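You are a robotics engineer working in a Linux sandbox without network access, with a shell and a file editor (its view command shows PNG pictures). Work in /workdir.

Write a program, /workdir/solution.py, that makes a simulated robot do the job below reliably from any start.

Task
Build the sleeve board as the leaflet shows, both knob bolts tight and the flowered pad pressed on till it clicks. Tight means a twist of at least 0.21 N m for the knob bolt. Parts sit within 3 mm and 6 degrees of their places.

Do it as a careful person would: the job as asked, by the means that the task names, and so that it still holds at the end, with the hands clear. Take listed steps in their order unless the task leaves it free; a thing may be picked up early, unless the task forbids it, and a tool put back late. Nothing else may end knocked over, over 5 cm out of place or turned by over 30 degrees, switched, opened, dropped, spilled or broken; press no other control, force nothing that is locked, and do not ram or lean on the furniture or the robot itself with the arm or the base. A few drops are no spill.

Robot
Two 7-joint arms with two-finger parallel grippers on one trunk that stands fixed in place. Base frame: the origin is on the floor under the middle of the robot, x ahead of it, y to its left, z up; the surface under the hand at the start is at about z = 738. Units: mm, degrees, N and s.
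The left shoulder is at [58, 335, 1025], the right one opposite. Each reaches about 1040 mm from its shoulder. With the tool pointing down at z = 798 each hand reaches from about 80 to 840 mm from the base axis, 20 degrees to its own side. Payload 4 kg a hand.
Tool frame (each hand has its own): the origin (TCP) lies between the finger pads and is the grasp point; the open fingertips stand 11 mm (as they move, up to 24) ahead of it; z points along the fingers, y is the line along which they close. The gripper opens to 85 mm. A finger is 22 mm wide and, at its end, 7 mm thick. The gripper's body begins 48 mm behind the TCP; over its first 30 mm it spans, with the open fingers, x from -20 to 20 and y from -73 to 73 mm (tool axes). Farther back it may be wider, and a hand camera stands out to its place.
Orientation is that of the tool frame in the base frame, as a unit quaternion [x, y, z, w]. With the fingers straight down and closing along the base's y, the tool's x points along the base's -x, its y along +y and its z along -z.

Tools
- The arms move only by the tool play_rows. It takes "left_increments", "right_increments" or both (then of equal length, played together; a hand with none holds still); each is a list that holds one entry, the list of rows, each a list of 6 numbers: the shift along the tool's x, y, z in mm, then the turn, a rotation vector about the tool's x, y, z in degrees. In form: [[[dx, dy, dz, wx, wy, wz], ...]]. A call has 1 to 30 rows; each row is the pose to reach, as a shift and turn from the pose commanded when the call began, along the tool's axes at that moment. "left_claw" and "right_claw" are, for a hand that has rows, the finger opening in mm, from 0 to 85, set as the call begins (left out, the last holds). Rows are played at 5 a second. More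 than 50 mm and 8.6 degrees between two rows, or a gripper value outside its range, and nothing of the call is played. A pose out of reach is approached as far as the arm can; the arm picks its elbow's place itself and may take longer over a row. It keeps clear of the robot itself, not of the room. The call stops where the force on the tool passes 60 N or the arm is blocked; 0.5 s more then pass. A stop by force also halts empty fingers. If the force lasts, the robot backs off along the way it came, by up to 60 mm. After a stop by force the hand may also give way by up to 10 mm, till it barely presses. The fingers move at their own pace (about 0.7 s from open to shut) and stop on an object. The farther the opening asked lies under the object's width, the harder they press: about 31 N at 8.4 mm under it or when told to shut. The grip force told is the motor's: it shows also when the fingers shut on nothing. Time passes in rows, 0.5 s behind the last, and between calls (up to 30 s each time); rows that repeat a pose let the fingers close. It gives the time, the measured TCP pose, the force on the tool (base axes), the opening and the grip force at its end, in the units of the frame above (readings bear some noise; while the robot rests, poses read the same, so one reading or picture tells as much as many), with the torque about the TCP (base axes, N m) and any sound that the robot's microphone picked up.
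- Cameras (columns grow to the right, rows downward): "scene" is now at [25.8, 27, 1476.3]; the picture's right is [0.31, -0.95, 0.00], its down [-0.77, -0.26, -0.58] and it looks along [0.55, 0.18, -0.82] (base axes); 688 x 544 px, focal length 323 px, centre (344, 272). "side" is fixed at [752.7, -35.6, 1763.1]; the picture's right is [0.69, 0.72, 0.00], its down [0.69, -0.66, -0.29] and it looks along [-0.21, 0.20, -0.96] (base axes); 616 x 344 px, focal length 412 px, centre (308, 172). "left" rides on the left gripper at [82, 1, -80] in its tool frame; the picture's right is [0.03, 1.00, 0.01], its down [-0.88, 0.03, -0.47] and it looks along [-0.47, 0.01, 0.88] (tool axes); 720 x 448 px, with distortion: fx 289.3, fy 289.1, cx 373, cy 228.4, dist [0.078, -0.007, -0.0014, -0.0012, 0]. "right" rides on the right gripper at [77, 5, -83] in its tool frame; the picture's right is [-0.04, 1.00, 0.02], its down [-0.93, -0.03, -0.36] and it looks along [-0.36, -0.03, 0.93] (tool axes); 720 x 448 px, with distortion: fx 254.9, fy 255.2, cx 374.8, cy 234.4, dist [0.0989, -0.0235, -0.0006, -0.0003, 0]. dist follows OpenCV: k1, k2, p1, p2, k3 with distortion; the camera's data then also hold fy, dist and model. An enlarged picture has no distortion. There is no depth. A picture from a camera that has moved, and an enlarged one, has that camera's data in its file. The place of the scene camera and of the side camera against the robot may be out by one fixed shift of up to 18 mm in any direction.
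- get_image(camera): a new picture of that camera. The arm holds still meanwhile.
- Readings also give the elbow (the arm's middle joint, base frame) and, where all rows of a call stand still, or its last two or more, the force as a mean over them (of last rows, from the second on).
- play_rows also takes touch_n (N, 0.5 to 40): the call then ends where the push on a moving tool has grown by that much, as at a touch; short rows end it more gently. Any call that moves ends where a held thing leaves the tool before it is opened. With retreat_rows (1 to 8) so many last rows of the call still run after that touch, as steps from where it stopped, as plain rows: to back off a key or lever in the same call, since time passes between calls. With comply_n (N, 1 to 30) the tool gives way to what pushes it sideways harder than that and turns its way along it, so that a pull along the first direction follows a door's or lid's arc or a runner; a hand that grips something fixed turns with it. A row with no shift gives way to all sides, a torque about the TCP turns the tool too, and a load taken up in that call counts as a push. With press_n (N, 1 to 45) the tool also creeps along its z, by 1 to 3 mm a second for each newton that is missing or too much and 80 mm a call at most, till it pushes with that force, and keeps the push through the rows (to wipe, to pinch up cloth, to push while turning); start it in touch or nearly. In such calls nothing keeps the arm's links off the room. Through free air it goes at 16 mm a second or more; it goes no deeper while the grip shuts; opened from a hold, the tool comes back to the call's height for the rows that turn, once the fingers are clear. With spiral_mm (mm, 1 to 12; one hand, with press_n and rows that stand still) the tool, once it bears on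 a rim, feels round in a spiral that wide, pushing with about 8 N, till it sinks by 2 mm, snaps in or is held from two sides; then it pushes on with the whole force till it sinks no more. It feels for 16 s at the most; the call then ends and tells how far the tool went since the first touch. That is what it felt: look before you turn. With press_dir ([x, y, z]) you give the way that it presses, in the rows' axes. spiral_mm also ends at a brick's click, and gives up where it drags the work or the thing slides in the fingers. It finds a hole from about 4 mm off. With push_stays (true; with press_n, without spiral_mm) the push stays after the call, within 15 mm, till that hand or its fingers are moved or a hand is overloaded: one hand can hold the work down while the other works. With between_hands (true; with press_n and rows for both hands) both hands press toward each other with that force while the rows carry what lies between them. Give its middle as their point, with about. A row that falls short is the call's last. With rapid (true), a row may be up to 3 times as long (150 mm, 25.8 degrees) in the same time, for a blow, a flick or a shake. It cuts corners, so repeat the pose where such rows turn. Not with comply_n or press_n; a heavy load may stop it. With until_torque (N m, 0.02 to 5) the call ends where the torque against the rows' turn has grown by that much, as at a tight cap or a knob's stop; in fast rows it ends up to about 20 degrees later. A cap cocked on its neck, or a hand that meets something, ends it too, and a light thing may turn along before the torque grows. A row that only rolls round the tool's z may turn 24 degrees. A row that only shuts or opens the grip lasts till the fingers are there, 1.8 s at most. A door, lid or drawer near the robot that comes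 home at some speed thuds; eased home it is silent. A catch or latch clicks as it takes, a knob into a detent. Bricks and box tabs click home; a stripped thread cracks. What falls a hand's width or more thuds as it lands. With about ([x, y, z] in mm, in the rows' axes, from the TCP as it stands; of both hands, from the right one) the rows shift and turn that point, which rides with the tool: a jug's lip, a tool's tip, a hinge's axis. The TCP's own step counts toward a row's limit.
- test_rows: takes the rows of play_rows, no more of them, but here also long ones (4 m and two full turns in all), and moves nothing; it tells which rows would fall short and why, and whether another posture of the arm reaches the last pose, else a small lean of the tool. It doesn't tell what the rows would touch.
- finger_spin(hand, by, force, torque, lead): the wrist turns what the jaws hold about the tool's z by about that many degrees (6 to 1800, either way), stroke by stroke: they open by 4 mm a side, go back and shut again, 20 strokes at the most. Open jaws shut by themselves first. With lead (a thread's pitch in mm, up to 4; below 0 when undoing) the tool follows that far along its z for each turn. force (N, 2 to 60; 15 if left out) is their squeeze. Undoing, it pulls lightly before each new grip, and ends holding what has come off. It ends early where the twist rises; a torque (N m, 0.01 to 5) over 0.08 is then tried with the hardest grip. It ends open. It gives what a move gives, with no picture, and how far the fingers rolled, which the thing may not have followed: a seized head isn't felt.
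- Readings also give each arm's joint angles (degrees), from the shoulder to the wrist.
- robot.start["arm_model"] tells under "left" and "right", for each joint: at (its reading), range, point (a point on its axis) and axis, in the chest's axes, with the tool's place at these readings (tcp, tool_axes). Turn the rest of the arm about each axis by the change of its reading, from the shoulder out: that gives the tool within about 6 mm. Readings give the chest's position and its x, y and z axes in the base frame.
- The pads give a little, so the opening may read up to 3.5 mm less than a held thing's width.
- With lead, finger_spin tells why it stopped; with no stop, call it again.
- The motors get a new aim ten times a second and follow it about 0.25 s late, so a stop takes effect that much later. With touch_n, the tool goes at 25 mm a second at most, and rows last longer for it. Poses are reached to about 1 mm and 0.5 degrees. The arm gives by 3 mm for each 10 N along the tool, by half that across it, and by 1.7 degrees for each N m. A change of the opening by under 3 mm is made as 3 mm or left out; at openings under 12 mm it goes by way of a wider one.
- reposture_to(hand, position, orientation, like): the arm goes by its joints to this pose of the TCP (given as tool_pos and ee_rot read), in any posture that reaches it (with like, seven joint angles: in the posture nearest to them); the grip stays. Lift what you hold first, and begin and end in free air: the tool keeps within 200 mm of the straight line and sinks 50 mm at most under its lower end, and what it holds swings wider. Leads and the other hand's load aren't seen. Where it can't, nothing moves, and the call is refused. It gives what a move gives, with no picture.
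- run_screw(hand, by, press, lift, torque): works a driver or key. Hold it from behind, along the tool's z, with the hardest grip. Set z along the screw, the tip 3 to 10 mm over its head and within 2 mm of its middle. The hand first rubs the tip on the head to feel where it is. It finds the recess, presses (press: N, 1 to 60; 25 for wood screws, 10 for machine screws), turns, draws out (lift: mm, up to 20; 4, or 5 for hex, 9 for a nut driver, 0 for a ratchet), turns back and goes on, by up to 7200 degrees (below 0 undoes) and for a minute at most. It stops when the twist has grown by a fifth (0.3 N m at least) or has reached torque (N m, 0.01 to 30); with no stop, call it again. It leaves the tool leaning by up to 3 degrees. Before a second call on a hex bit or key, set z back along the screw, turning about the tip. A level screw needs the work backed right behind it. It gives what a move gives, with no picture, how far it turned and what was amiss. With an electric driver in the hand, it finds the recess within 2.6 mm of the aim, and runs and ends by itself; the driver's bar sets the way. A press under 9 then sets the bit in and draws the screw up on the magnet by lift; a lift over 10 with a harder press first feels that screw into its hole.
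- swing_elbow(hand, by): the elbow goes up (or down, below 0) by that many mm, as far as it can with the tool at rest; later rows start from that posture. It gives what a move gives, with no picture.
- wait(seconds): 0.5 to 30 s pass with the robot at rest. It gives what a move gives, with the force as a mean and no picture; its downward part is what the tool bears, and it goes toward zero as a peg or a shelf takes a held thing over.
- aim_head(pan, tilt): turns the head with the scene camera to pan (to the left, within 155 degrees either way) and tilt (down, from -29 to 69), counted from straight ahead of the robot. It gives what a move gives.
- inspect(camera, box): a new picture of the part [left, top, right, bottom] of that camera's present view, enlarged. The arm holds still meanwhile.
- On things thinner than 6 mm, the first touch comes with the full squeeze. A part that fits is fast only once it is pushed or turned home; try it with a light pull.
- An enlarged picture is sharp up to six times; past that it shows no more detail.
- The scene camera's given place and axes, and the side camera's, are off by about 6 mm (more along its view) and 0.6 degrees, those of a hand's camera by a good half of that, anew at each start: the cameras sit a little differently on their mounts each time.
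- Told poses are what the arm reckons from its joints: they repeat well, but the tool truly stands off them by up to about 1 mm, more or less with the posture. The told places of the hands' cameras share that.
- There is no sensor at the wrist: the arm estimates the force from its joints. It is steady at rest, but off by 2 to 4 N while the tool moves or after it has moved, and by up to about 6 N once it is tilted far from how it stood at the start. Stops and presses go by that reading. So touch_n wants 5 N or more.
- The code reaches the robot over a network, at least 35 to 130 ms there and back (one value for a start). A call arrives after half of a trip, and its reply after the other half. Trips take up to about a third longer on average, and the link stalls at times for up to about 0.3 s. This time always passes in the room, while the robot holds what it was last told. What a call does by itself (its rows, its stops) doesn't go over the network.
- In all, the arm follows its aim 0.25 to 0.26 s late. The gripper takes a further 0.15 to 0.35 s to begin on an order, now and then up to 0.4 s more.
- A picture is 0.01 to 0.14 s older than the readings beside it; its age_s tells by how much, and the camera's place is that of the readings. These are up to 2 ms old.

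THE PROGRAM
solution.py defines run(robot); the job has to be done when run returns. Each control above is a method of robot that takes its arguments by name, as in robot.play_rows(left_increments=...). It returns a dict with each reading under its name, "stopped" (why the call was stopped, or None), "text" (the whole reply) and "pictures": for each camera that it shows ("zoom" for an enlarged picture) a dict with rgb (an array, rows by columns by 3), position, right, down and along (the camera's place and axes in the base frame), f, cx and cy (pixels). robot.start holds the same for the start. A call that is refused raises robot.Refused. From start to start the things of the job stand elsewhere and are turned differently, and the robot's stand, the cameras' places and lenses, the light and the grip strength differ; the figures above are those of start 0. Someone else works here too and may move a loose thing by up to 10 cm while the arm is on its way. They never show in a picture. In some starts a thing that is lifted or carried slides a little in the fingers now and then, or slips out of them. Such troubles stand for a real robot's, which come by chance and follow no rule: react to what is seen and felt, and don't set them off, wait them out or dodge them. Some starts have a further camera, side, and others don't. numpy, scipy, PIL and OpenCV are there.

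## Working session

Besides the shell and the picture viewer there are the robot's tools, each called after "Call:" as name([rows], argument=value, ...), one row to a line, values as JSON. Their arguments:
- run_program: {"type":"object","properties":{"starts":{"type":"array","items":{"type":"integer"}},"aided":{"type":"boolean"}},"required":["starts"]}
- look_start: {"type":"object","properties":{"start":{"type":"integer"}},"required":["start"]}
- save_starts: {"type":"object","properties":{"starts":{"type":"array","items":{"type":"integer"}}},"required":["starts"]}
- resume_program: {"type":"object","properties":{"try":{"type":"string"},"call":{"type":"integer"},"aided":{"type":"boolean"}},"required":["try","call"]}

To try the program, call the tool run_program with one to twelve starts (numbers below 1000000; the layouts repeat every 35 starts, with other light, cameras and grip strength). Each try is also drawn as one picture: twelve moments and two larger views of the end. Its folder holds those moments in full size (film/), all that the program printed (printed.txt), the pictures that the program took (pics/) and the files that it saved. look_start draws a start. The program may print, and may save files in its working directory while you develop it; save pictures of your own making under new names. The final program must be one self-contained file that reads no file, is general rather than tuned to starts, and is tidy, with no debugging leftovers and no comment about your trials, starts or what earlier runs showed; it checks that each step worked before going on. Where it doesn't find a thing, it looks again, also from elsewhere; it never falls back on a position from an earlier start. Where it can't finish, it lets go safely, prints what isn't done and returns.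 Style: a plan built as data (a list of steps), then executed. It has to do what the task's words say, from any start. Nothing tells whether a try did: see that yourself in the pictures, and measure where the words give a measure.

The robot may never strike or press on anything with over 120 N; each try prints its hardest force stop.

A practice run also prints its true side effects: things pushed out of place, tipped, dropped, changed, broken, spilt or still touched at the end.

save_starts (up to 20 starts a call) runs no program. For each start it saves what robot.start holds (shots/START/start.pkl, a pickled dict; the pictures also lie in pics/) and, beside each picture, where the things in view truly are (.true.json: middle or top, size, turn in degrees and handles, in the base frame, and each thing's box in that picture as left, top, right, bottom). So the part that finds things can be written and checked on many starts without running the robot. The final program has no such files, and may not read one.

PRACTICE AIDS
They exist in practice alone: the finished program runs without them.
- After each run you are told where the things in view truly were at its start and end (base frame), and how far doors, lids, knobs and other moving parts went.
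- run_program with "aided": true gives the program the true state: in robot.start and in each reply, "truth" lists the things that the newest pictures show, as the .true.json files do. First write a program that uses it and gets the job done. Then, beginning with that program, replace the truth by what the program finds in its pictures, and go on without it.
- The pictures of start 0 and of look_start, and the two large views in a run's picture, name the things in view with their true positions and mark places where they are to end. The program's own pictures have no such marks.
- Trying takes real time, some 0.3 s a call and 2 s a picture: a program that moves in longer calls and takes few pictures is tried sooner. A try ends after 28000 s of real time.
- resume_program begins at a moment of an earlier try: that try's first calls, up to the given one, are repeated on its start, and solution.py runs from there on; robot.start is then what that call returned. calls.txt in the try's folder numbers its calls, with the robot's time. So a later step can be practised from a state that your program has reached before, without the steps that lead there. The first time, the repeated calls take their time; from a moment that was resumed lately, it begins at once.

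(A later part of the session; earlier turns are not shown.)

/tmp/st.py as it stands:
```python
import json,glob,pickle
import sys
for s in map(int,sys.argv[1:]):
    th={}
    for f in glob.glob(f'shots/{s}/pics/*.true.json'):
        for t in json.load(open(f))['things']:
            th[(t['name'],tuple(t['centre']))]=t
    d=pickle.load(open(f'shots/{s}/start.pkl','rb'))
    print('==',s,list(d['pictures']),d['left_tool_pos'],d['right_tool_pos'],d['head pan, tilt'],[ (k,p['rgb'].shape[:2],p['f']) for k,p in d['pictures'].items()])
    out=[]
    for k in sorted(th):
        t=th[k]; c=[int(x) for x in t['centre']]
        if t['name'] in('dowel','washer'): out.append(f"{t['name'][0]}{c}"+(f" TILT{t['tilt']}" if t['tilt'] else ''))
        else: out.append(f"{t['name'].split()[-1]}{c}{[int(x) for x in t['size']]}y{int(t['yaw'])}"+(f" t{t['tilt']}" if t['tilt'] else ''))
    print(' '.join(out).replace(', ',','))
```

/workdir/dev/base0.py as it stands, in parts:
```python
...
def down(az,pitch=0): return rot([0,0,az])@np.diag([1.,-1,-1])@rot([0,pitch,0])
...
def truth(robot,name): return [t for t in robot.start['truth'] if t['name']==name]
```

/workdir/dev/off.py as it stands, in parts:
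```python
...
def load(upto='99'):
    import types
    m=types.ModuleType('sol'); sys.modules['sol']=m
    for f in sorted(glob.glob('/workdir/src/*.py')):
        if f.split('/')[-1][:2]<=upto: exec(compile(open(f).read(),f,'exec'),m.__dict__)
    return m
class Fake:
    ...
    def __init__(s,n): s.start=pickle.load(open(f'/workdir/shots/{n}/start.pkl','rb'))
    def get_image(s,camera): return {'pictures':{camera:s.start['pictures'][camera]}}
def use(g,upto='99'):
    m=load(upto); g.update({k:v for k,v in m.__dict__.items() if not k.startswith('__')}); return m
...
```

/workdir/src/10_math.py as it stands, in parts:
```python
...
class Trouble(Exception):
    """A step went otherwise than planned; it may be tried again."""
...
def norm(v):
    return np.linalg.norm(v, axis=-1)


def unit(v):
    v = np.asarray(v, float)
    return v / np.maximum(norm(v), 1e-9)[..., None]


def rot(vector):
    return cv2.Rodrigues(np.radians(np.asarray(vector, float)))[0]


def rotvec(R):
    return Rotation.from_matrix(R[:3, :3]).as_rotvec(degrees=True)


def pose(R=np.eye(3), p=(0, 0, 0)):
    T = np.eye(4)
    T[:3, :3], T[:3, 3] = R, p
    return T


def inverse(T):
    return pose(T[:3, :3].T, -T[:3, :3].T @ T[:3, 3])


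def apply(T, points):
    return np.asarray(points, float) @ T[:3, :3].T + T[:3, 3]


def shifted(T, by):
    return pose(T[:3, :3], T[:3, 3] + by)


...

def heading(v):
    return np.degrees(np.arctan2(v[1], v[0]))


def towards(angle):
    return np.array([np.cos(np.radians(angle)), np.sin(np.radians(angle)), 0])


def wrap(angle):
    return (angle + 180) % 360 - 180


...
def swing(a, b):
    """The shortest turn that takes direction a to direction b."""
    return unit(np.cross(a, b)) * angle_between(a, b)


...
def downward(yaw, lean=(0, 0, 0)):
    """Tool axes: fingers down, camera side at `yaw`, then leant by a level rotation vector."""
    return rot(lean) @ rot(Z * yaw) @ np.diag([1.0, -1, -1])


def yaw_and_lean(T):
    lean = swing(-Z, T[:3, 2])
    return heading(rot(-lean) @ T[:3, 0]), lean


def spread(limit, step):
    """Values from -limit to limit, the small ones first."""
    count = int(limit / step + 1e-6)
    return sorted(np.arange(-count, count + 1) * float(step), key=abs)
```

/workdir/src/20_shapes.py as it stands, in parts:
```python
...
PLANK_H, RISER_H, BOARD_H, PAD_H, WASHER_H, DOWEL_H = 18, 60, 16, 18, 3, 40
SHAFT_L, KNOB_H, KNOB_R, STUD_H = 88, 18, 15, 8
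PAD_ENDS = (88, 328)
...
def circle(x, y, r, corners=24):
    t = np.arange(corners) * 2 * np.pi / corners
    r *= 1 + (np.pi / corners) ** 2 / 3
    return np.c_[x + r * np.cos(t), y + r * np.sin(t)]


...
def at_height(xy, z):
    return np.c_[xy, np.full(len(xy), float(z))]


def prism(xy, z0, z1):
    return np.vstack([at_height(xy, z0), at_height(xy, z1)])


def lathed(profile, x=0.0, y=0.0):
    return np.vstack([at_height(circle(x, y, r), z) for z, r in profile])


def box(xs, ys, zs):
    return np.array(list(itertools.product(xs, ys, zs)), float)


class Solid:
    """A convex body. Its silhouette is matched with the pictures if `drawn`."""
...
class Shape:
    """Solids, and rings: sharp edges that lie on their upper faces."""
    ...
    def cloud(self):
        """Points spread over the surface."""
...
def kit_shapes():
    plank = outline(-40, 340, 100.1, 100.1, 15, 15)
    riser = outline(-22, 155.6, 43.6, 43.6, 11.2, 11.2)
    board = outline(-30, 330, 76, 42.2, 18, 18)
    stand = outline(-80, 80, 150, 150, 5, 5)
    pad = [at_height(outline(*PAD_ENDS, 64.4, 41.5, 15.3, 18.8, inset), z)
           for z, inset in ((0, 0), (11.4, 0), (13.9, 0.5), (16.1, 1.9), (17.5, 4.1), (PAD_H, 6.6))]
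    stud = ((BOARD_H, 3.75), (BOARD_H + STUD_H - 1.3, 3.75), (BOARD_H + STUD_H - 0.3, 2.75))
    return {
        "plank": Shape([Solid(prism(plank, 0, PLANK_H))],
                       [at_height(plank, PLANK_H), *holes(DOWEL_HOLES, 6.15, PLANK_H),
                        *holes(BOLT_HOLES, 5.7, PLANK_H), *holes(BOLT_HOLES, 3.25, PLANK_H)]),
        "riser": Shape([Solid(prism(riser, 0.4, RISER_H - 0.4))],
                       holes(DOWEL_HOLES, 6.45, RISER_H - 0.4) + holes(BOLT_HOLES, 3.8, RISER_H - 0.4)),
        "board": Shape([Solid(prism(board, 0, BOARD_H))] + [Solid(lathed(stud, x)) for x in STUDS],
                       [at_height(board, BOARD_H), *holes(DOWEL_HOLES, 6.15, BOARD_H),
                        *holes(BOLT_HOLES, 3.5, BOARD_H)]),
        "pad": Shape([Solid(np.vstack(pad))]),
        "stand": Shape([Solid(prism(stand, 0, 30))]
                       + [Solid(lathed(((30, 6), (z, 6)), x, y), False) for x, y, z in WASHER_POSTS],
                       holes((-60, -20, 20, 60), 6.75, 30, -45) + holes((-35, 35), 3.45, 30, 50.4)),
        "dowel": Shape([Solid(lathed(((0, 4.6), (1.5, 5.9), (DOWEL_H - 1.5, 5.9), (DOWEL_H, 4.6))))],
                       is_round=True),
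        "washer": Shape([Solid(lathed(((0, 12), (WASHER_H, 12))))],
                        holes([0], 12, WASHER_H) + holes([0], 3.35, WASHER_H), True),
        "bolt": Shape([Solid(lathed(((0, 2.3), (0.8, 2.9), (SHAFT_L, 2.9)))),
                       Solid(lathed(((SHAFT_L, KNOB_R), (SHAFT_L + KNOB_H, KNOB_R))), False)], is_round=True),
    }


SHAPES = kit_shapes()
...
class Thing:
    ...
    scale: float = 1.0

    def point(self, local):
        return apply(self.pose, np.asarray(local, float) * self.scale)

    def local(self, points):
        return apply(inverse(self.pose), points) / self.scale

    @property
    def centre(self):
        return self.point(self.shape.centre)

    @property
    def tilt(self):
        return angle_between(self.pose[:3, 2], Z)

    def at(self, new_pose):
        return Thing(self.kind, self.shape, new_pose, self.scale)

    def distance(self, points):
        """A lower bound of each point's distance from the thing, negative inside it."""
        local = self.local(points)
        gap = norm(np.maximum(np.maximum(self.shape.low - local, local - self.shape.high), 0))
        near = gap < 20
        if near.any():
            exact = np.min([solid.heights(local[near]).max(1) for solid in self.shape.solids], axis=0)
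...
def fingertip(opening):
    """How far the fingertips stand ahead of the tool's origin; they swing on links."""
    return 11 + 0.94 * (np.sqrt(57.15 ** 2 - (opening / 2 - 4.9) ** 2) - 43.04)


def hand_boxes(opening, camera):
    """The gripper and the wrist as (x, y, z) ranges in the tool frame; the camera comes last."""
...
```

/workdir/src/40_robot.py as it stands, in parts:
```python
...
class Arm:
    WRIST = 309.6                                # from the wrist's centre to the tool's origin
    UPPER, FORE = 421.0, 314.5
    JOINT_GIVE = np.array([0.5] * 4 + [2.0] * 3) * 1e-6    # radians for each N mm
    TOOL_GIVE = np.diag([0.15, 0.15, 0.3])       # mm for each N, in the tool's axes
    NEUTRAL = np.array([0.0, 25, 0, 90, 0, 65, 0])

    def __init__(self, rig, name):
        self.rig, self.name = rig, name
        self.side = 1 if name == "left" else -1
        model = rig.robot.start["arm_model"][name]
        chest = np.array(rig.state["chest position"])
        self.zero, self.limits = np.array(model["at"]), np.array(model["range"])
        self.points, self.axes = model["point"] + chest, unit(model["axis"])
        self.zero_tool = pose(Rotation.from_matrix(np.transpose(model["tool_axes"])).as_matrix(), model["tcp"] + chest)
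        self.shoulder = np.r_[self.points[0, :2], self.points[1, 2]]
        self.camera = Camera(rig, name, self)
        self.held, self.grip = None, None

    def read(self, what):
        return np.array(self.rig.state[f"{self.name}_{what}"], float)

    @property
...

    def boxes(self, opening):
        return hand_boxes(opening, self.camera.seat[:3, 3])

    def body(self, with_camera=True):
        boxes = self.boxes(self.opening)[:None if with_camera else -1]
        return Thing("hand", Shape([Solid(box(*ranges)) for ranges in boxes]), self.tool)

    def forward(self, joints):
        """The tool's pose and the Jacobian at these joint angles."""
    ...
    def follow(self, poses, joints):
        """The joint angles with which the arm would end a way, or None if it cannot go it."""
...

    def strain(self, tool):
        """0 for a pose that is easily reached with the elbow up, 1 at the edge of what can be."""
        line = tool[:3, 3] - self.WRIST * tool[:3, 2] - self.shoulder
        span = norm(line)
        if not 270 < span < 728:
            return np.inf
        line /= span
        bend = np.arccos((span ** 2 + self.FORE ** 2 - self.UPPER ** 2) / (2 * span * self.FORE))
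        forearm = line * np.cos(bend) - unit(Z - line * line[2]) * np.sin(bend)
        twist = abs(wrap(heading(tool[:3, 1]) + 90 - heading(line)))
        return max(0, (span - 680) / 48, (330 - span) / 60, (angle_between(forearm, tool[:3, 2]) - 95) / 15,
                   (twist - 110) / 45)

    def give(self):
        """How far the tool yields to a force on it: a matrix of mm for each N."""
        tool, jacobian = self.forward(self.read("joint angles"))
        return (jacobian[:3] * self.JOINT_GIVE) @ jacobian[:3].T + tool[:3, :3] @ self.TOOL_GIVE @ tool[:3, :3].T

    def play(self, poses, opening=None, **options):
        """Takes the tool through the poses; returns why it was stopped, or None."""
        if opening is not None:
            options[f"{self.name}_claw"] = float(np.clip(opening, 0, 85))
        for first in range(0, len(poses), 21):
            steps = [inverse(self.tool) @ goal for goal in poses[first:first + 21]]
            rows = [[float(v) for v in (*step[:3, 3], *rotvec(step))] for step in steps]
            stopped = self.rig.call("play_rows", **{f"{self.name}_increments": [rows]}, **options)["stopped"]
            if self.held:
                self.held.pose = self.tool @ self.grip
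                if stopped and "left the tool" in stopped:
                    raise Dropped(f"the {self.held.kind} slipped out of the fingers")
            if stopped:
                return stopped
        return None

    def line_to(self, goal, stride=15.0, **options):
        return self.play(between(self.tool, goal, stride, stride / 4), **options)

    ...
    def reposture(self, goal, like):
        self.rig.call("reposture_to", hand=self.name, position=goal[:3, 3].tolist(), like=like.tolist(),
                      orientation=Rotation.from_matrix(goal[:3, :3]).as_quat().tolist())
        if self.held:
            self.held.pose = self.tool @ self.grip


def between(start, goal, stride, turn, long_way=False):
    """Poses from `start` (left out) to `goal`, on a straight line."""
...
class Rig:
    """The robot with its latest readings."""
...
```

View /tmp/m.png

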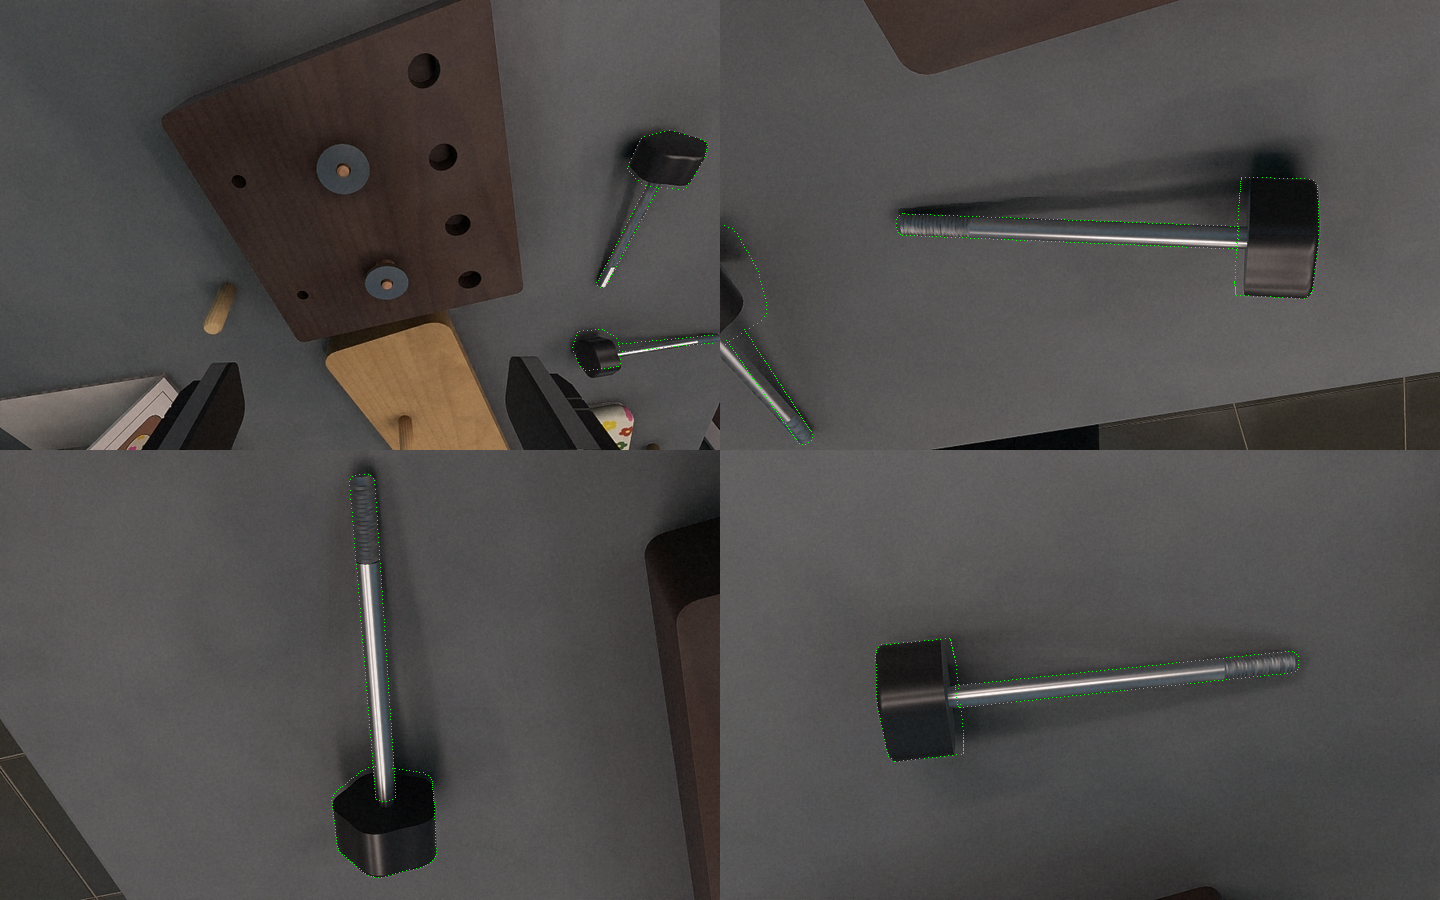

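```bash
cd /workdir; python3 - <<'E'
import re
s=open('src/20_shapes.py').read()
s=s.replace("SHAFT_L, KNOB_H, KNOB_R, STUD_H = 88, 18, 15, 8","SHAFT_L, KNOB_H, KNOB_R, STUD_H = 90, 16, 15, 8")
s=s.replace("""    return {
        "plank\"""","""    lobes = circle(0, 0, 1, 40) * (KNOB_R - 1.2 + 1.2 * np.cos(np.arange(40) * np.pi / 4))[:, None]
    knob = np.vstack([prism(lobes, SHAFT_L, SHAFT_L + KNOB_H - 1.2), at_height(0.92 * lobes, SHAFT_L + KNOB_H)])
    return {
        "plank\"""")
s=s.replace("""        "bolt": Shape([Solid(lathed(((0, 2.3), (0.8, 2.9), (SHAFT_L, 2.9)))),
                       Solid(lathed(((SHAFT_L, KNOB_R), (SHAFT_L + KNOB_H, KNOB_R))), False)], is_round=True),""",
"""        "bolt": Shape([Solid(lathed(((0, 2.3), (0.8, 2.85), (SHAFT_L, 2.85)))), Solid(knob)], is_round=True),""")
s+='''

@functools.lru_cache(maxsize=None)
def hand_points(opening, camera):
    """Points on the hand's surface, and the room that each needs beyond what the fingertips do."""
    points, margins = [], []
    for ranges in hand_boxes(opening, camera):
        spacing = 3 if ranges[2, 1] > 10 else 6 if ranges[2, 1] > -10 else 12 if ranges[2, 1] > -130 else 25
        grid = box(*(np.linspace(low, high, int((high - low) / spacing) + 2) for low, high in ranges))
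        points.append(grid[np.isclose(grid[..., None], ranges).any((1, 2))])
        margins.append(np.full(len(points[-1]), (spacing - 3) / 3))
    return np.vstack(points), np.concatenate(margins)
'''
open('src/20_shapes.py','w').write(s)

s=open('src/40_robot.py').read()
a=s.index("    def strain(self"); b=s.index("    def give(self")
s=s[:a]+'''    def to_wrist(self, tools):
        return tools[..., :3, 3] - self.WRIST * tools[..., :3, 2] - self.shoulder

    def strain(self, tools):
        """For each pose: 0 if it is easily reached with the elbow up, 1 at the edge of what can be."""
        span, line = norm(self.to_wrist(tools)), unit(self.to_wrist(tools))
        bend = np.arccos(np.clip((span ** 2 + self.FORE ** 2 - self.UPPER ** 2) / (2 * span * self.FORE), -1, 1))
        forearm = line * np.cos(bend)[:, None] - unit(Z - line * line[:, 2:]) * np.sin(bend)[:, None]
        kink = np.degrees(np.arccos(np.clip((forearm * tools[:, :3, 2]).sum(1), -1, 1)))
        twist = np.abs(wrap(heading(tools[:, :3, 1].T) + 90 - heading(line.T)))
        strains = np.array([(span - 660) / (self.REACH - 660), (350 - span) / 70, (kink - 92) / 18, (twist - 110) / 50])
        return np.where(strains.max(0) > 1, np.inf, (np.maximum(strains, 0) ** 2).sum(0))

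    def within_reach(self, tool, reach):
        """The pose, drawn towards the shoulder on its level till the wrist is within `reach`."""
        line = self.to_wrist(tool)
        excess = norm(line[:2]) - np.sqrt(max(reach ** 2 - line[2] ** 2, 0))
        return shifted(tool, -max(excess, 0) * unit(line * (1, 1, 0)))

'''+s[b:]
s=s.replace("    UPPER, FORE = 421.0, 314.5\n","    UPPER, FORE, REACH = 421.0, 314.5, 728.0\n")
s=s.replace('''    def boxes(self, opening):
        return hand_boxes(opening, self.camera.seat[:3, 3])

    def body(self, with_camera=True):
        boxes = self.boxes(self.opening)[:None if with_camera else -1]
''','''    def outside(self, opening):
        return hand_points(round(opening), tuple(self.camera.seat[:3, 3].round()))

    def body(self, with_camera=True):
        boxes = hand_boxes(self.opening, self.camera.seat[:3, 3])[:None if with_camera else -1]
''')
s=s.replace('''            steps = [inverse(self.tool) @ goal for goal in poses[first:first + 21]]
''','''            goals = poses[first:first + 21]
            steps = [inverse(self.tool) @ goal for goal in goals]
''')
s=s.replace('''            if stopped:
                return stopped
        return None
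''','''            if stopped:
                return stopped
            if apart(self.tool, goals[-1]) > 20:
                raise Trouble(f"the {self.name} arm could not follow its way")
        return None
''')
s=s.replace('''        self.held, self.grip = None, None
''','''        self.held, self.grip = None, None
        gaze = -60 * self.side
        self.watch = pose(downward(gaze + 180, swing(-Z, towards(gaze) / 2 - Z)), (280, 560 * self.side, 1080))
        self.watch_joints = self.follow(between(self.forward(self.NEUTRAL)[0], self.watch, 40, 8), self.NEUTRAL)
''')
s=s.replace('''    @property
    def opening(self):''','''    @property
    def joints(self):
        return self.read("joint angles")

    @property
    def force(self):
        return self.read("ft_force")

    @property
    def opening(self):''')
s=s.replace('self.forward(self.read("joint angles"))','self.forward(self.joints)')
open('src/40_robot.py','w').write(s)
s=open('src/10_math.py').read()
s=s.replace('''def heading(v):''','''def apart(a, b):
    """How much two poses differ; a degree counts as 2 mm."""
    return norm(a[:3, 3] - b[:3, 3]) + 2 * norm(rotvec(inverse(a) @ b))


def heading(v):''')
open('src/10_math.py','w').write(s)
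E
cat > src/50_bench.py <<'E'


# ---------------------------------------------------------------- what is where, and ways between

class Bench:
    """The table and the things on it, as far as they are known."""

    def __init__(self, rig):
        self.rig = rig
        self.level, self.scale = 738.0, 0.96     # first guesses; both are measured
        self.things = []
        self.built = []                          # the plank and what sits in its place on it

    @property
    def plank(self):
        return self.built[0]

    def loose(self, kind):
        return [thing for thing in self.things if thing.kind == kind and thing not in self.built]

    def room(self, points, margins=0.0, but=()):
        """The least distance of the points from the table and from the things, up to 60 mm."""
        margins = np.broadcast_to(margins, len(points))
        least = min(60.0, (points[:, 2] - self.level - margins).min())
        for thing in self.things:
            near = norm(points - thing.centre) < thing.shape.radius + least + margins
            if thing not in but and near.any():
                least = min(least, (thing.distance(points[near]) - margins[near]).min())
        return least

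    def hand_room(self, arm, tool, opening, but=()):
        points, margins = arm.outside(opening)
        return self.room(apply(tool, points), margins, but)

    def room_on_way(self, arm, tool, opening):
        room = self.hand_room(arm, tool, opening, [arm.held])
        if arm.held:
            room = min(room, self.room(arm.held.at(tool @ arm.grip).point(arm.held.shape.cloud[::3]), but=[arm.held]))
        return room

    def ways(self, arm, goal):
        """Ways to the goal: straight if it is near, else up, across and down."""
        start = arm.tool
        stride, turn = (28, 6) if arm.held else (42, 8)
        reach = max(715, norm(arm.to_wrist(start)), norm(arm.to_wrist(goal)))
        if apart(start, goal) < 200:
            yield between(start, goal, stride, turn)
        for nearer, height, long_way in itertools.product((0, 130), (190, 260, 340), (False, True)):
            stops = [start, *(shifted(T, Z * max(self.level + height - T[2, 3], 0) - X * nearer * (T[0, 3] > 480))
                              for T in (start, goal)), goal]
            way = [T for i in range(3) for T in between(stops[i], stops[i + 1], stride, turn, long_way and i == 1)]
            yield [arm.within_reach(T, reach) for T in way]

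    def way_to(self, arm, goal, opening):
        needed = min(25, *(self.room_on_way(arm, T, opening) - 2 for T in (arm.tool, goal)))
        for way in self.ways(arm, goal):
            ends = np.array([arm.tool[:3, 3], goal[:3, 3]])
            wanted = (min(25, needed + 0.1 * norm(ends - T[:3, 3]).min()) for T in way)
            if arm.follow(way, arm.joints) is not None \
                    and all(self.room_on_way(arm, T, opening) >= room for T, room in zip(way, wanted)):
                return way
        return None

    def travel(self, arm, goal, opening=None):
        widest = max(arm.opening, opening or 0)
        way = self.way_to(arm, goal, widest)
        if not way:
            self.rest(arm, anew=True)
            way = self.way_to(arm, goal, widest)
        if not way:
            raise Trouble(f"the {arm.name} arm finds no free way")
        if arm.play(way, opening):
            raise Trouble(f"the {arm.name} arm was stopped on its way")

    def rest(self, arm, anew=False):
        """Takes the hand to the side, from where its camera overlooks the table."""
        if apart(arm.tool, arm.watch) > 10:
            way = self.way_to(arm, arm.watch, arm.opening)
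            if not way:
                rise = shifted(arm.tool, Z * max(arm.watch[2, 3] - arm.tool[2, 3], 0))
                way, anew = [arm.within_reach(T, arm.REACH) for T in between(arm.tool, rise, 25, 8)], True
            arm.play(way)
        if np.abs(arm.joints - arm.watch_joints).max() > (8 if anew else 25):
            arm.reposture(arm.watch, arm.watch_joints)
E
cat > src/60_grasp.py <<'E'


# ---------------------------------------------------------------- choosing a hand and a grasp

@dataclass
class Grasp:
    tool: np.ndarray       # where the tool takes the thing
    grip: np.ndarray       # the thing's pose in the tool frame
    width: float
    cost: float


@dataclass
class Transfer:
    arm: Arm
    grasp: Grasp
    opening: float         # of the fingers as they come down
    goal: np.ndarray       # the thing's pose where it is let go
    cost: float


def pinch(point, yaw, pitch, roll, sink, width):
    """The tool pose whose pads close on `point` and reach `sink` below it."""
    cos, sin = np.cos(np.radians(pitch)), max(abs(np.sin(np.radians(pitch))), 1e-6)
    chord = min(22 / cos, sink / (sin * cos))
    ahead = 1 if pitch >= 0 else -1
    lowest = np.array([-ahead * (chord / 2 - sink * sin / cos), 0, sink])
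    R = rot(Y * pitch)
    return pose(downward(yaw) @ rot(X * roll), point) @ pose(R, lowest - R @ (-11 * ahead, 0, fingertip(width)))


def grasps(thing):
    """The ways to take a thing as it lies, each with a cost for how unsure it is."""
    def grasp(held, local, yaw, pitch, sink, width, cost, roll=0):
        tool = pinch(held.point(local), yaw, pitch, roll, sink * thing.scale, width * thing.scale)
        return Grasp(tool, inverse(tool) @ held.pose, width * thing.scale, cost)

    all_round = range(0, 360, 15)
    if thing.kind == "washer":
        for yaw, pitch in itertools.product(all_round, spread(30, 15)):
            yield grasp(thing, (0, 0, 1.5), yaw, pitch, 3.5 if pitch else 3, 24, abs(pitch) / 15)
    elif thing.kind == "dowel" and thing.tilt < 12:
        for yaw, pitch in itertools.product(all_round, spread(45, 15)):
            yield grasp(thing, (0, 0, 30), yaw, pitch, 12, 12, (pitch / 40) ** 2)
    elif thing.kind == "dowel":
        upended = thing.at(thing.pose @ pose(rot(X * 180), Z * DOWEL_H * thing.scale))
        for held, pitch, z, sink in itertools.product((thing, upended), spread(60, 15), (28, 33), (4.7, 8)):
            slant = held.tilt - pitch
            cost = (pitch / 60) ** 2 + (slant / 60) ** 2 + (z - 28) / 20 + (8 - sink) / 10
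            yield grasp(held, (0, 0, z), heading(-held.pose[:3, 2]), pitch, sink, 12, cost)
            yield grasp(held, (0, 0, z), heading(held.pose[:3, 2]), -pitch, sink, 12, cost + 0.5)
    elif thing.kind == "bolt":
        knob = (0, 0, SHAFT_L + KNOB_H / 2)
        if thing.tilt < 12:
            yield from (grasp(thing, knob, yaw, 0, 6, 29, 0) for yaw in all_round)
        for pitch, sink in itertools.product(range(10, 71, 10), (11, 7)):
            cost = ((pitch - 45) / 30) ** 2 + (11 - sink) / 8
            yield grasp(thing, knob, heading(-thing.pose[:3, 2]), pitch, sink, 29, cost)
            yield grasp(thing, knob, heading(thing.pose[:3, 2]), -pitch, sink, 29, cost + 1.5)
    else:
        middle, z, sink, width, taper = {"riser": (67, 48, 13, 43.6, 0), "board": (133, 10, 8, 60.7, 0.094),
                                         "pad": (200, 9, 7, 53.7, 0.095)}[thing.kind]
        for turn, pitch, off, roll in itertools.product((0, 180), spread(45, 15), spread(30, 15), spread(8, 4)):
            cost = (pitch / 40) ** 2 + (off / 25) ** 2 + abs(roll) / 3
            yield grasp(thing, (middle + off, 0, z), heading(thing.pose[:3, 0]) + turn, pitch,
                        sink - 0.45 * abs(roll), width - taper * off, cost, roll)


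def spun(goal, thing_pose):
    """A round thing upright on the goal's origin, in every turn about its axis."""
    upright = rot(swing(thing_pose[:3, 2], Z)) @ thing_pose[:3, :3]
    return [pose(rot(Z * yaw) @ upright, goal[:3, 3]) for yaw in range(0, 360, 15)]


def best_transfer(bench, thing, goals, arms=None):
    """The surest way for one hand to take the thing to one of goals(its pose), or None."""
    def crowding(room):
        return np.inf if room < 0.8 else max(0.0, 1 - room / 5) ** 2

    def picking(arm, grasp):
        shut = bench.hand_room(arm, grasp.tool, grasp.width, [thing])
        options = [(crowding(min(shut, bench.hand_room(arm, grasp.tool, grasp.width + gap, [thing]))) + extra,
                    grasp.width + gap) for gap, extra in ((18, 0), (12, 0.15), (7, 0.5)) if shut > 0]
        return min(options, default=(np.inf, 0))

    rooms = {}

    def placing(arm, tool, width):
        key = arm.name, round(width), (tool * (20, 20, 20, 0.5)).round().astype(int).tobytes()
        if key not in rooms:
            raised = shifted(tool, Z * 4)
            rooms[key] = min(bench.hand_room(arm, raised, width + gap, [thing]) for gap in (0, 14))
        return crowding(rooms[key])

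    choices = list(grasps(thing))
    tools = np.array([grasp.tool for grasp in choices])
    ranked = [(strain + grasp.cost + 0.1 * norm(grasp.tool[:3, 0] - arm.tool[:3, 0]), arm, grasp)
              for arm in arms or bench.rig.arms for grasp, strain in zip(choices, arm.strain(tools))]
    best = Transfer(None, None, 0, None, np.inf)
    for cost, arm, grasp in sorted(ranked, key=lambda entry: entry[0]):
        if cost >= best.cost:
            break
        ends = np.array(goals(grasp.tool @ grasp.grip))
        end_tools = ends @ inverse(grasp.grip)
        strains = np.maximum(arm.strain(end_tools), arm.strain(pose(p=Z * 30) @ end_tools))
        if cost + strains.min() >= best.cost:
            continue
        crowded, opening = picking(arm, grasp)
        for i in strains.argsort():
            total = cost + crowded + strains[i]
            if total < best.cost:
                total += placing(arm, end_tools[i], grasp.width)
                total += 0.05 * norm(end_tools[i, :3, 0] - grasp.tool[:3, 0])
            if total < best.cost:
                best = Transfer(arm, grasp, opening, ends[i], total)
    return best if best.arm else None
E
cat > dev/truth.py <<'E'
KINDS={'base plank':'plank','riser block':'riser','tapered board':'board','dowel':'dowel','washer':'washer','flowered pad':'pad','knob bolt':'bolt','hardware stand':'stand','leaflet':'leaflet'}
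def from_truth(bench,truth,rng=np.random.RandomState(0)):
    th=list({(t['name'],tuple(t['centre'])):t for t in truth}.values())
    p=[t for t in th if t['name']=='base plank'][0]; s=p['size'][0]/380; bench.scale=s; bench.level=(p['foot_top_z'][0]+p['foot_top_z'][1]+p['centre'][2]-27*s)/3
    bench.things=[]
    for t in th:
        k=KINDS.get(t['name'])
        if k is None: continue
        R=rot(Z*t['yaw'])
        if k=='leaflet':
            w,d,h=t['size']
            if (R@Y)[0]<0: R=rot(Z*180)@R
            pts=np.vstack([box((-w/2,w/2),(-d/2,d/2),(-h/2,)),box((-w/2,w/2),(-d/2+.45*h,d/2),(h/2,))])
            bench.things.append(Thing(k,Shape([Solid(pts,False)]),pose(R,t['centre']))); continue
        if t['tilt']>5: R=rot(Z*(rng.rand()*360 if k=='bolt' else 180))@rot(Y*t['tilt'])
        c=np.array(t['centre']); sh=SHAPES[k]; T=pose(R,c-R@sh.centre*s)
        if abs(t['foot_top_z'][0]-bench.level)<2 and t['tilt']<5: T[2,3]=bench.level
        bench.things.append(Thing(k,sh,T,s))
    bench.built=[t for t in bench.things if t.kind=='plank']
E
cat > dev/stats.py <<'E'
import sys; sys.path.insert(0,'dev')
from off import *
import json
m=use(globals(),'60'); exec(open('dev/truth.py').read())
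SEATS=[('dowel',30,4),('dowel',125,4),('riser',0,18),('dowel',30,52),('dowel',125,52),('board',0,78),('washer',0,94),('washer',60,94),('bolt',0,18),('bolt',60,18),('pad',0,94)]
for n in (map(int,sys.argv[1:]) if sys.argv[1:] else range(35)):
    rig=Rig(Fake(n)); b=Bench(rig)
    from_truth(b,[t for f in glob.glob(f'shots/{n}/pics/*.true.json') for t in json.load(open(f))['things']])
    o=[]; t0=time.time()
    for k,x,z in SEATS:
        seat=pose(b.plank.pose[:3,:3],b.plank.point((x,0,z)))
        cs=[(best_transfer(b,t,(lambda P:spun(seat,P)) if t.shape.is_round else (lambda P:[seat])),t) for t in b.loose(k)]
        if not cs: o.append(k[:2]+':?'); continue
        tr,t=min(cs,key=lambda c:c[0].cost if c[0] else 99)
        o.append(k[:3]+':'+('%s%.1f/%d'%(tr.arm.name[0],tr.cost,norm(yaw_and_lean(tr.grasp.tool)[1])+.5) if tr else 'NONE'))
        t.pose=seat; b.built.append(t)
    sp=[min(norm(a.to_wrist(pose(downward(0),b.plank.point((x,0,135))))) for a in rig.arms) for x in(0,60)]
    print(n,' '.join(o),'spin %d'%max(sp),'%.0fs'%(time.time()-t0),flush=True)
E
python3 dev/stats.py 0 20
```

```text
0 dow:l0.1/0 dow:l0.1/0 ris:l0.3/0 dow:NONE dow:NONE boa:l0.6/0 was:l1.0/0 was:r1.6/15 bol:l0.3/50 bol:r0.3/40 pad:l0.7/0 spin 504 3s
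20 dow:l0.3/15 dow:l0.3/15 ris:l2.5/30 dow:NONE dow:NONE boa:NONE was:l2.5/30 was:l2.6/30 bol:l0.3/40 bol:r1.3/30 pad:l1.4/15 spin 719 2s
```

```bash
cd /workdir; sed -i "s/('dowel',30,4),('dowel',125,4)/('dowel',30,11),('dowel',125,11)/; s/('dowel',30,52),('dowel',125,52)/('dowel',30,71),('dowel',125,71)/; s/t.pose=seat; b.built/t.pose=shifted(seat,-Z*19*(z==71)); b.built/" dev/stats.py; export OMP_NUM_THREADS=1 OPENBLAS_NUM_THREADS=1; (python3 dev/stats.py $(seq 0 17) > /tmp/a.txt &  python3 dev/stats.py $(seq 18 34) > /tmp/b.txt; wait); cat /tmp/a.txt /tmp/b.txt
```

```text
0 dow:l0.1/0 dow:l0.1/0 ris:l0.3/0 dow:r0.5/15 dow:r0.9/15 boa:l0.6/0 was:l1.0/0 was:r1.6/15 bol:l0.3/50 bol:r0.3/40 pad:l0.7/0 spin 504 2s
1 dow:l0.1/0 dow:l0.1/0 ris:l0.3/0 dow:l0.2/0 dow:r0.4/15 boa:l0.5/0 was:l0.3/0 was:l0.3/0 bol:l0.3/50 bol:NONE pad:l0.5/0 spin 512 1s
2 dow:l0.1/0 dow:l0.3/15 ris:l0.3/0 dow:l0.3/15 dow:r0.9/30 boa:l3.0/16 was:l1.7/15 was:l2.5/30 bol:l0.3/50 bol:NONE pad:l0.5/0 spin 617 1s
3 dow:r0.3/15 dow:r0.3/15 ris:l0.3/0 dow:r0.5/15 dow:l2.3/45 boa:NONE was:r1.8/15 was:r1.5/15 bol:l0.3/50 bol:NONE pad:l0.7/15 spin 641 1s
4 dow:l0.1/0 dow:l0.1/0 ris:l0.3/0 dow:l0.3/15 dow:r0.3/15 boa:l0.5/0 was:l0.3/0 was:l0.8/0 bol:l1.2/20 bol:NONE pad:l5.5/45 spin 537 2s
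5 dow:l0.1/0 dow:l0.1/0 ris:l0.4/15 dow:l0.7/30 dow:r0.4/15 boa:NONE was:l2.5/30 was:r2.4/15 bol:l0.3/50 bol:r0.5/40 pad:l0.7/15 spin 657 1s
6 dow:l0.1/0 dow:l0.2/15 ris:l0.3/0 dow:r0.5/15 do:? boa:l0.6/0 was:l1.5/15 was:r1.5/15 bol:l0.3/50 bol:NONE pad:l0.6/0 spin 524 1s
7 dow:r0.0/0 dow:l0.0/0 ris:l0.4/15 dow:l0.1/0 dow:NONE boa:l0.6/0 was:l0.3/0 was:l0.3/0 bol:NONE bol:NONE pad:r0.6/0 spin 520 2s
8 dow:l0.1/0 dow:r0.1/0 ris:l0.1/0 dow:l0.2/0 dow:r0.1/0 boa:r0.7/15 was:r0.9/0 was:r0.4/0 bol:r1.5/10 bol:r3.1/10 pad:r0.5/0 spin 599 1s
9 dow:l0.1/0 dow:r0.0/0 ris:l0.3/0 dow:l0.1/0 dow:r0.1/0 boa:l0.5/0 was:l0.3/0 was:r0.7/0 bol:r0.2/40 bol:r1.1/40 pad:r0.5/0 spin 529 1s
10 dow:l0.1/0 dow:r0.1/0 ris:l0.2/0 dow:l0.2/0 dow:r0.2/0 boa:l0.6/0 was:l0.4/0 was:l1.2/0 bol:r3.1/20 bol:NONE pad:r1.3/15 spin 596 2s
11 dow:l0.1/0 dow:l0.1/0 ris:l0.1/0 dow:r0.4/15 dow:r0.3/15 boa:r0.7/15 was:l1.8/15 was:r1.5/15 bol:l0.3/50 bol:NONE pad:l0.6/0 spin 589 1s
12 dow:l0.1/0 dow:r0.1/0 ris:l0.2/0 dow:r0.2/15 dow:r0.2/0 boa:l0.6/0 was:r1.3/0 was:r0.4/0 bol:r0.5/30 bol:r1.7/20 pad:l0.5/0 spin 569 2s
13 dow:l0.1/0 dow:l0.1/0 ris:l0.3/0 dow:l0.1/0 dow:r0.1/0 boa:r0.7/0 was:l0.4/0 was:r0.4/0 bol:l2.0/10 bol:l4.0/10 pad:l0.7/0 spin 516 2s
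14 dow:r0.0/0 dow:r0.1/0 ris:l0.3/0 dow:r0.1/0 dow:r0.3/15 boa:l0.6/0 was:l0.3/0 was:r0.3/0 bol:l0.3/50 bol:r2.0/10 pad:l4.9/8 spin 509 3s
15 dow:l0.1/0 dow:l0.1/0 ris:l0.1/0 dow:r0.1/0 dow:l0.1/0 boa:l0.7/0 was:r0.4/0 was:r0.4/0 bol:r0.4/40 bol:NONE pad:l0.7/0 spin 549 1s
16 dow:l0.2/0 dow:r0.0/0 ris:l0.1/0 dow:l0.2/0 dow:r0.1/0 boa:l0.6/0 was:l0.3/0 was:l0.3/0 bol:l0.3/40 bol:NONE pad:r0.5/0 spin 359 1s
17 dow:l0.1/0 dow:l0.2/0 ris:l0.3/0 dow:r0.8/30 dow:l1.4/15 boa:l1.3/15 was:l1.6/15 was:r2.5/30 bol:r0.7/40 bol:NONE pad:l0.5/0 spin 616 1s
18 dow:l0.1/0 dow:l0.1/0 ris:l0.2/0 dow:l0.1/0 dow:r0.3/15 boa:l0.5/0 was:l0.3/0 was:l0.7/0 bol:l0.3/50 bol:l0.8/30 pad:l0.5/0 spin 539 1s
19 dow:l0.1/0 dow:l0.1/0 ris:l0.4/0 dow:r0.1/0 dow:r0.3/15 boa:l0.6/0 was:r0.4/0 was:r0.4/0 bol:l0.3/50 bol:r2.2/10 pad:r0.5/0 spin 589 1s
20 dow:l0.3/15 dow:l0.3/15 ris:l2.5/30 dow:l0.3/15 dow:NONE boa:NONE was:l2.5/30 was:l2.6/30 bol:l0.3/50 bol:r1.6/30 pad:l1.4/15 spin 719 1s
21 dow:r0.1/0 dow:l0.0/0 ris:l0.3/0 dow:r0.1/0 dow:r0.1/0 boa:l0.5/0 was:r0.4/0 was:r0.4/0 bol:r0.3/40 bol:r1.9/20 pad:l0.5/0 spin 528 1s
22 dow:l0.1/0 dow:r0.0/0 ris:l0.4/15 dow:l0.1/0 dow:r0.1/0 boa:l0.5/0 was:l0.3/0 was:l0.5/0 bol:l0.3/50 bol:NONE pad:r0.5/0 spin 394 1s
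23 dow:l0.1/0 dow:l0.1/0 ris:l0.2/0 dow:l0.1/0 dow:l0.3/15 boa:l0.6/0 was:l0.3/0 was:l0.4/0 bol:r0.5/30 bol:l0.3/40 pad:r0.6/15 spin 450 1s
24 dow:l0.1/0 dow:l0.1/0 ris:l0.2/0 dow:l0.1/0 dow:l0.2/15 boa:l0.6/0 was:l0.9/0 was:r1.5/15 bol:l0.3/50 bol:NONE pad:l0.7/0 spin 494 1s
25 dow:l0.1/0 dow:l0.1/0 ris:l0.3/0 dow:l0.3/15 dow:r0.3/15 boa:l0.5/0 was:l0.4/0 was:l0.9/0 bol:r2.8/10 bol:NONE pad:l0.6/0 spin 439 3s
26 dow:l0.1/0 dow:r0.1/0 ris:l0.3/0 dow:r0.3/15 dow:r0.1/0 boa:l0.5/0 was:l0.3/0 was:r0.9/0 bol:l2.9/10 bol:NONE pad:l0.6/0 spin 509 1s
27 dow:l0.1/0 dow:r0.2/15 ris:l0.3/0 dow:l0.4/15 dow:r0.3/15 boa:l0.5/0 was:l0.3/0 was:l0.4/0 bol:r1.1/20 bol:NONE pad:l0.5/0 spin 528 1s
28 dow:l0.1/0 dow:r0.3/15 ris:l0.2/0 dow:r0.4/15 do:? boa:l0.7/15 was:r0.9/0 was:r0.6/0 bol:r0.2/40 bol:r1.6/20 pad:l0.8/15 spin 600 1s
29 dow:l0.1/0 dow:l0.1/0 ris:l0.2/0 dow:l0.2/15 dow:r0.5/15 boa:NONE was:l1.6/15 was:l2.2/15 bol:l0.3/50 bol:r1.8/20 pad:l0.5/0 spin 578 1s
30 dow:l0.1/0 dow:r0.3/15 ris:l1.1/15 dow:l0.3/15 dow:r0.7/30 boa:r2.7/0 was:l1.6/15 was:r1.6/15 bol:l0.4/30 bol:r0.8/50 pad:l0.6/0 spin 634 1s
31 dow:l0.1/0 dow:r0.1/0 ris:l0.1/0 dow:l0.1/0 dow:r0.1/0 boa:l0.7/15 was:l0.3/0 was:r0.6/0 bol:r2.2/10 bol:NONE pad:r0.5/0 spin 432 1s
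32 dow:l0.1/0 dow:r0.0/0 ris:l0.3/0 dow:l0.1/0 dow:r0.1/0 boa:l0.5/0 was:l0.3/0 was:l0.3/0 bol:l0.3/50 bol:l1.5/20 pad:r0.5/0 spin 416 1s
33 dow:l0.1/0 dow:r0.0/0 ris:l0.3/0 dow:l0.1/0 do:? boa:l0.5/0 was:l0.4/0 was:r0.4/0 bol:l0.2/50 bol:r0.3/40 pad:r0.5/0 spin 503 1s
34 dow:l0.1/0 dow:r0.1/0 ris:l0.2/0 dow:r0.2/0 dow:r0.1/0 boa:r2.0/15 was:r0.7/0 was:r0.4/0 bol:r0.3/50 bol:NONE pad:l0.8/15 spin 654 1s
```

```bash
cd /workdir; cut -c1-700 runs/010_start0/printed.txt | head -30; python3 /tmp/st.py 3 5 20 29 | grep -v ==
```

```text
  nudge [0.99, 0.14]
plank [508.41 295.59 737.19] yaw -67.34 tilt 0.00
  nudge [0.3]
  push -0.6,-0.1,-1.0:0,1,3 | -0.3,0.2,-1.8:0,1,4 | -0.3,0.2,-1.8:1,2,6 | -0.3,0.2,-1.8:0,2,10 | -0.3,0.1,-1.8:-1,2,14 | -0.1,-0.5,-4.8:0,1,9 | -0.0,-0.4,-4.8:-1,1,12 | -0.1,-0.5,-4.8:-1,1,16 | -0.0,-0.3,-6.2:-0,0,17 | 0.3,-0.3,-7.4:-2,1,18
([520.0, 268.0, 768.0], -149.0, 1, [748.0, 788.0])
released ([520.0, 268.0, 768.0], -149.0, 1, [748.0, 788.0])
  nudge [0.54, 0.78, 0.62, 1.01, 0.46, 0.57, 0.54]
  push -0.9,-0.4,-1.8:-1,1,2 | 0.2,0.1,-3.8:1,1,0 | -1.0,-0.4,-5.6:1,-1,-0 | -1.0,0.8,-7.0:1,-0,0 | -0.8,0.5,-7.1:-0,1,4 | -0.3,0.3,-7.1:-1,1,6 | 0.7,-0.2,-7.1:-1,2,11 | 0.8,-0.2,-7.2:-0,1,13 | 0.7,-0.3,-7.2:0,2,14 | 0.5,-0.4,-7.3:0,1,17 | 0.4,-0.5,-7.4:0,1,19 | -0.4,-0.2,-8.3:1,2,22 | -0.1,0.2,-9.9:-1,2,24 | -1.0,0.4,-11.0:-0,1,24 | -0.7,-0.1,-12.7:0,0,23 | -0.4,0.2,-14.0:-0,0,24 | -0.2,0.3,-14.1:-1,0,27 | -0.3,0.2,-14.1:-2,2,31 | -0.3,0.2,-14.1:-2,2,33 | -0.3,0.2,-14.2:-4,2,37 | -0.4,0.2,-14.2:-3,4,40 | -0.4,0.2,-14.2:-4,4,42
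pushed ([520.0, 268.0, 761.0], -149.0, 0, [741.0, 781.0])
  nudge [0.32]
plank [508.41 295.59 737.22] yaw -67.34 tilt 0.00
  nudge [0.36, 1.1, 0.65, 0.46, 0.88, 0.8, 0.56]
  push -0.2,0.5,-0.8:1,0,1 | -0.4,0.2,-1.8:2,0,2 | -0.4,0.2,-1.8:0,1,5 | -0.5,0.1,-1.8:1,2,8 | -0.3,-0.1,-3.1:0,2,10 | -0.5,-0.1,-4.1:1,0,11 | -0.5,-0.2,-4.5:-0,0,14 | -0.5,-0.1,-4.6:-1,-0,18 | -0.5,-0.1,-4.6:-1,0,20 | -0.3,-0.1,-5.8:-2,-0,20 | 0.2,-0.1,-7.6:-2,0,22 | 0.0,-0.1,-8.5:-2,1,22 | 0.2,-0.1,-10.7:-1,0,21 | 0.1,-0.0,-10.8:0,-0,22 | -0.1,-0.0,-13.8:1,-1,21 | -0.2,0.1,-14.0:1,-2,23 | -0.4,0.1,-17.2:2,-0,20
([556.0, 181.0, 768.0], 104.0, 1, [748.0, 788.0])
released ([556.0, 181.0, 768.0], 104.0, 1, [748.0, 788.0])
  nudge [0.02]
  push -0.9,-0.4,-1.9:0,2,1 | -0.2,1.1,-4.0:-1,1,2 | -0.8,-0.3,-5.1:0,1,0 | -0.7,-0.4,-7.0:-1,0,1 | -0.5,-0.3,-7.1:-2,-0,4 | 0.0,-0.3,-7.2:-3,-0,7 | 0.0,-0.2,-7.2:-2,-1,8 | 0.4,-0.2,-7.3:-2,0,12 | 0.5,0.2,-7.2:-2,-1,14 | 0.5,0.2,-7.2:-2,-0,18 | 0.4,0.2,-7.2:-1,0,19 | 0.4,0.2,-7.3:-0,1,22 | -0.2,-0.4,-7.5:-0,0,26 | -0.3,-0.6,-8.7:-0,1,26 | -0.3,-0.2,-9.8:-1,-0,28 | -0.2,0.3,-11.8:-1,1,27 | -0.8,0.5,-13.3:0,0,27 | -0.7,0.4,-14.2:-1,2,31 | -0.6,0.3,-14.2:-2,2,34 | -0.6,0.2,-14.3:-2,3,38 | -0.6,0.0,-14.3:-4,3,41 | -0.6,0.0,-14.3:-4,2,43
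pushed ([557.0, 182.0, 761.0], 104.0, 0, [741.0, 781.0])
plank[643,18,759][377,99,18]y-86 d[580,-92,756] TILT90 d[581,-233,770] d[599,-377,770] d[785,-95,770] pad[522,364,759][238,63,18]y-107 stand[691,-320,774][159,149,48]y-89 bolt[534,-175,760][30,30,105]y-81 t82 bolt[751,-195,760][30,30,105]y-121 t82 block[710,337,780][177,44,60]y-6 board[854,57,762][357,74,24]y100 w[691,-354,793] w[691,-285,793]
plank[658,72,756][371,98,18]y-100 d[552,8,784] d[553,79,784] d[610,-371,767] d[697,-128,767] pad[552,118,756][235,62,18]y-94 stand[630,-272,771][156,147,47]y-102 bolt[469,-285,757][29,29,104]y151 t82 bolt[508,-115,757][29,29,104]y66 t82 block[759,446,777][174,43,59]y28 board[798,51,759][352,73,23]y86 w[622,-304,790] w[637,-238,790]
plank[750,180,741][361,95,17]y-96 d[541,69,752] d[620,255,769] d[657,-272,752] d[687,-78,752] pad[635,263,741][228,60,17]y-88 stand[698,-187,756][152,142,46]y-98 bolt[563,-107,742][28,28,101]y-151 t82 bolt[876,-208,742][28,28,101]y-34 t82 block[904,458,761][169,42,57]y-22 board[875,153,744][342,71,23]y99 w[693,-221,774] w[703,-155,774]
plank[620,149,743][367,96,17]y-84 d[513,-164,753] d[634,127,771] d[680,8,771] d[801,-183,753] pad[517,55,743][232,61,17]y-86 stand[664,-157,757][154,145,46]y-98 bolt[737,-334,743][29,29,103]y137 t82 bolt[899,-61,744][29,29,103]y-106 t82 block[601,495,763][172,42,58]y-118 board[816,245,746][347,72,23]y-98 w[659,-191,776] w[669,-124,776]
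```

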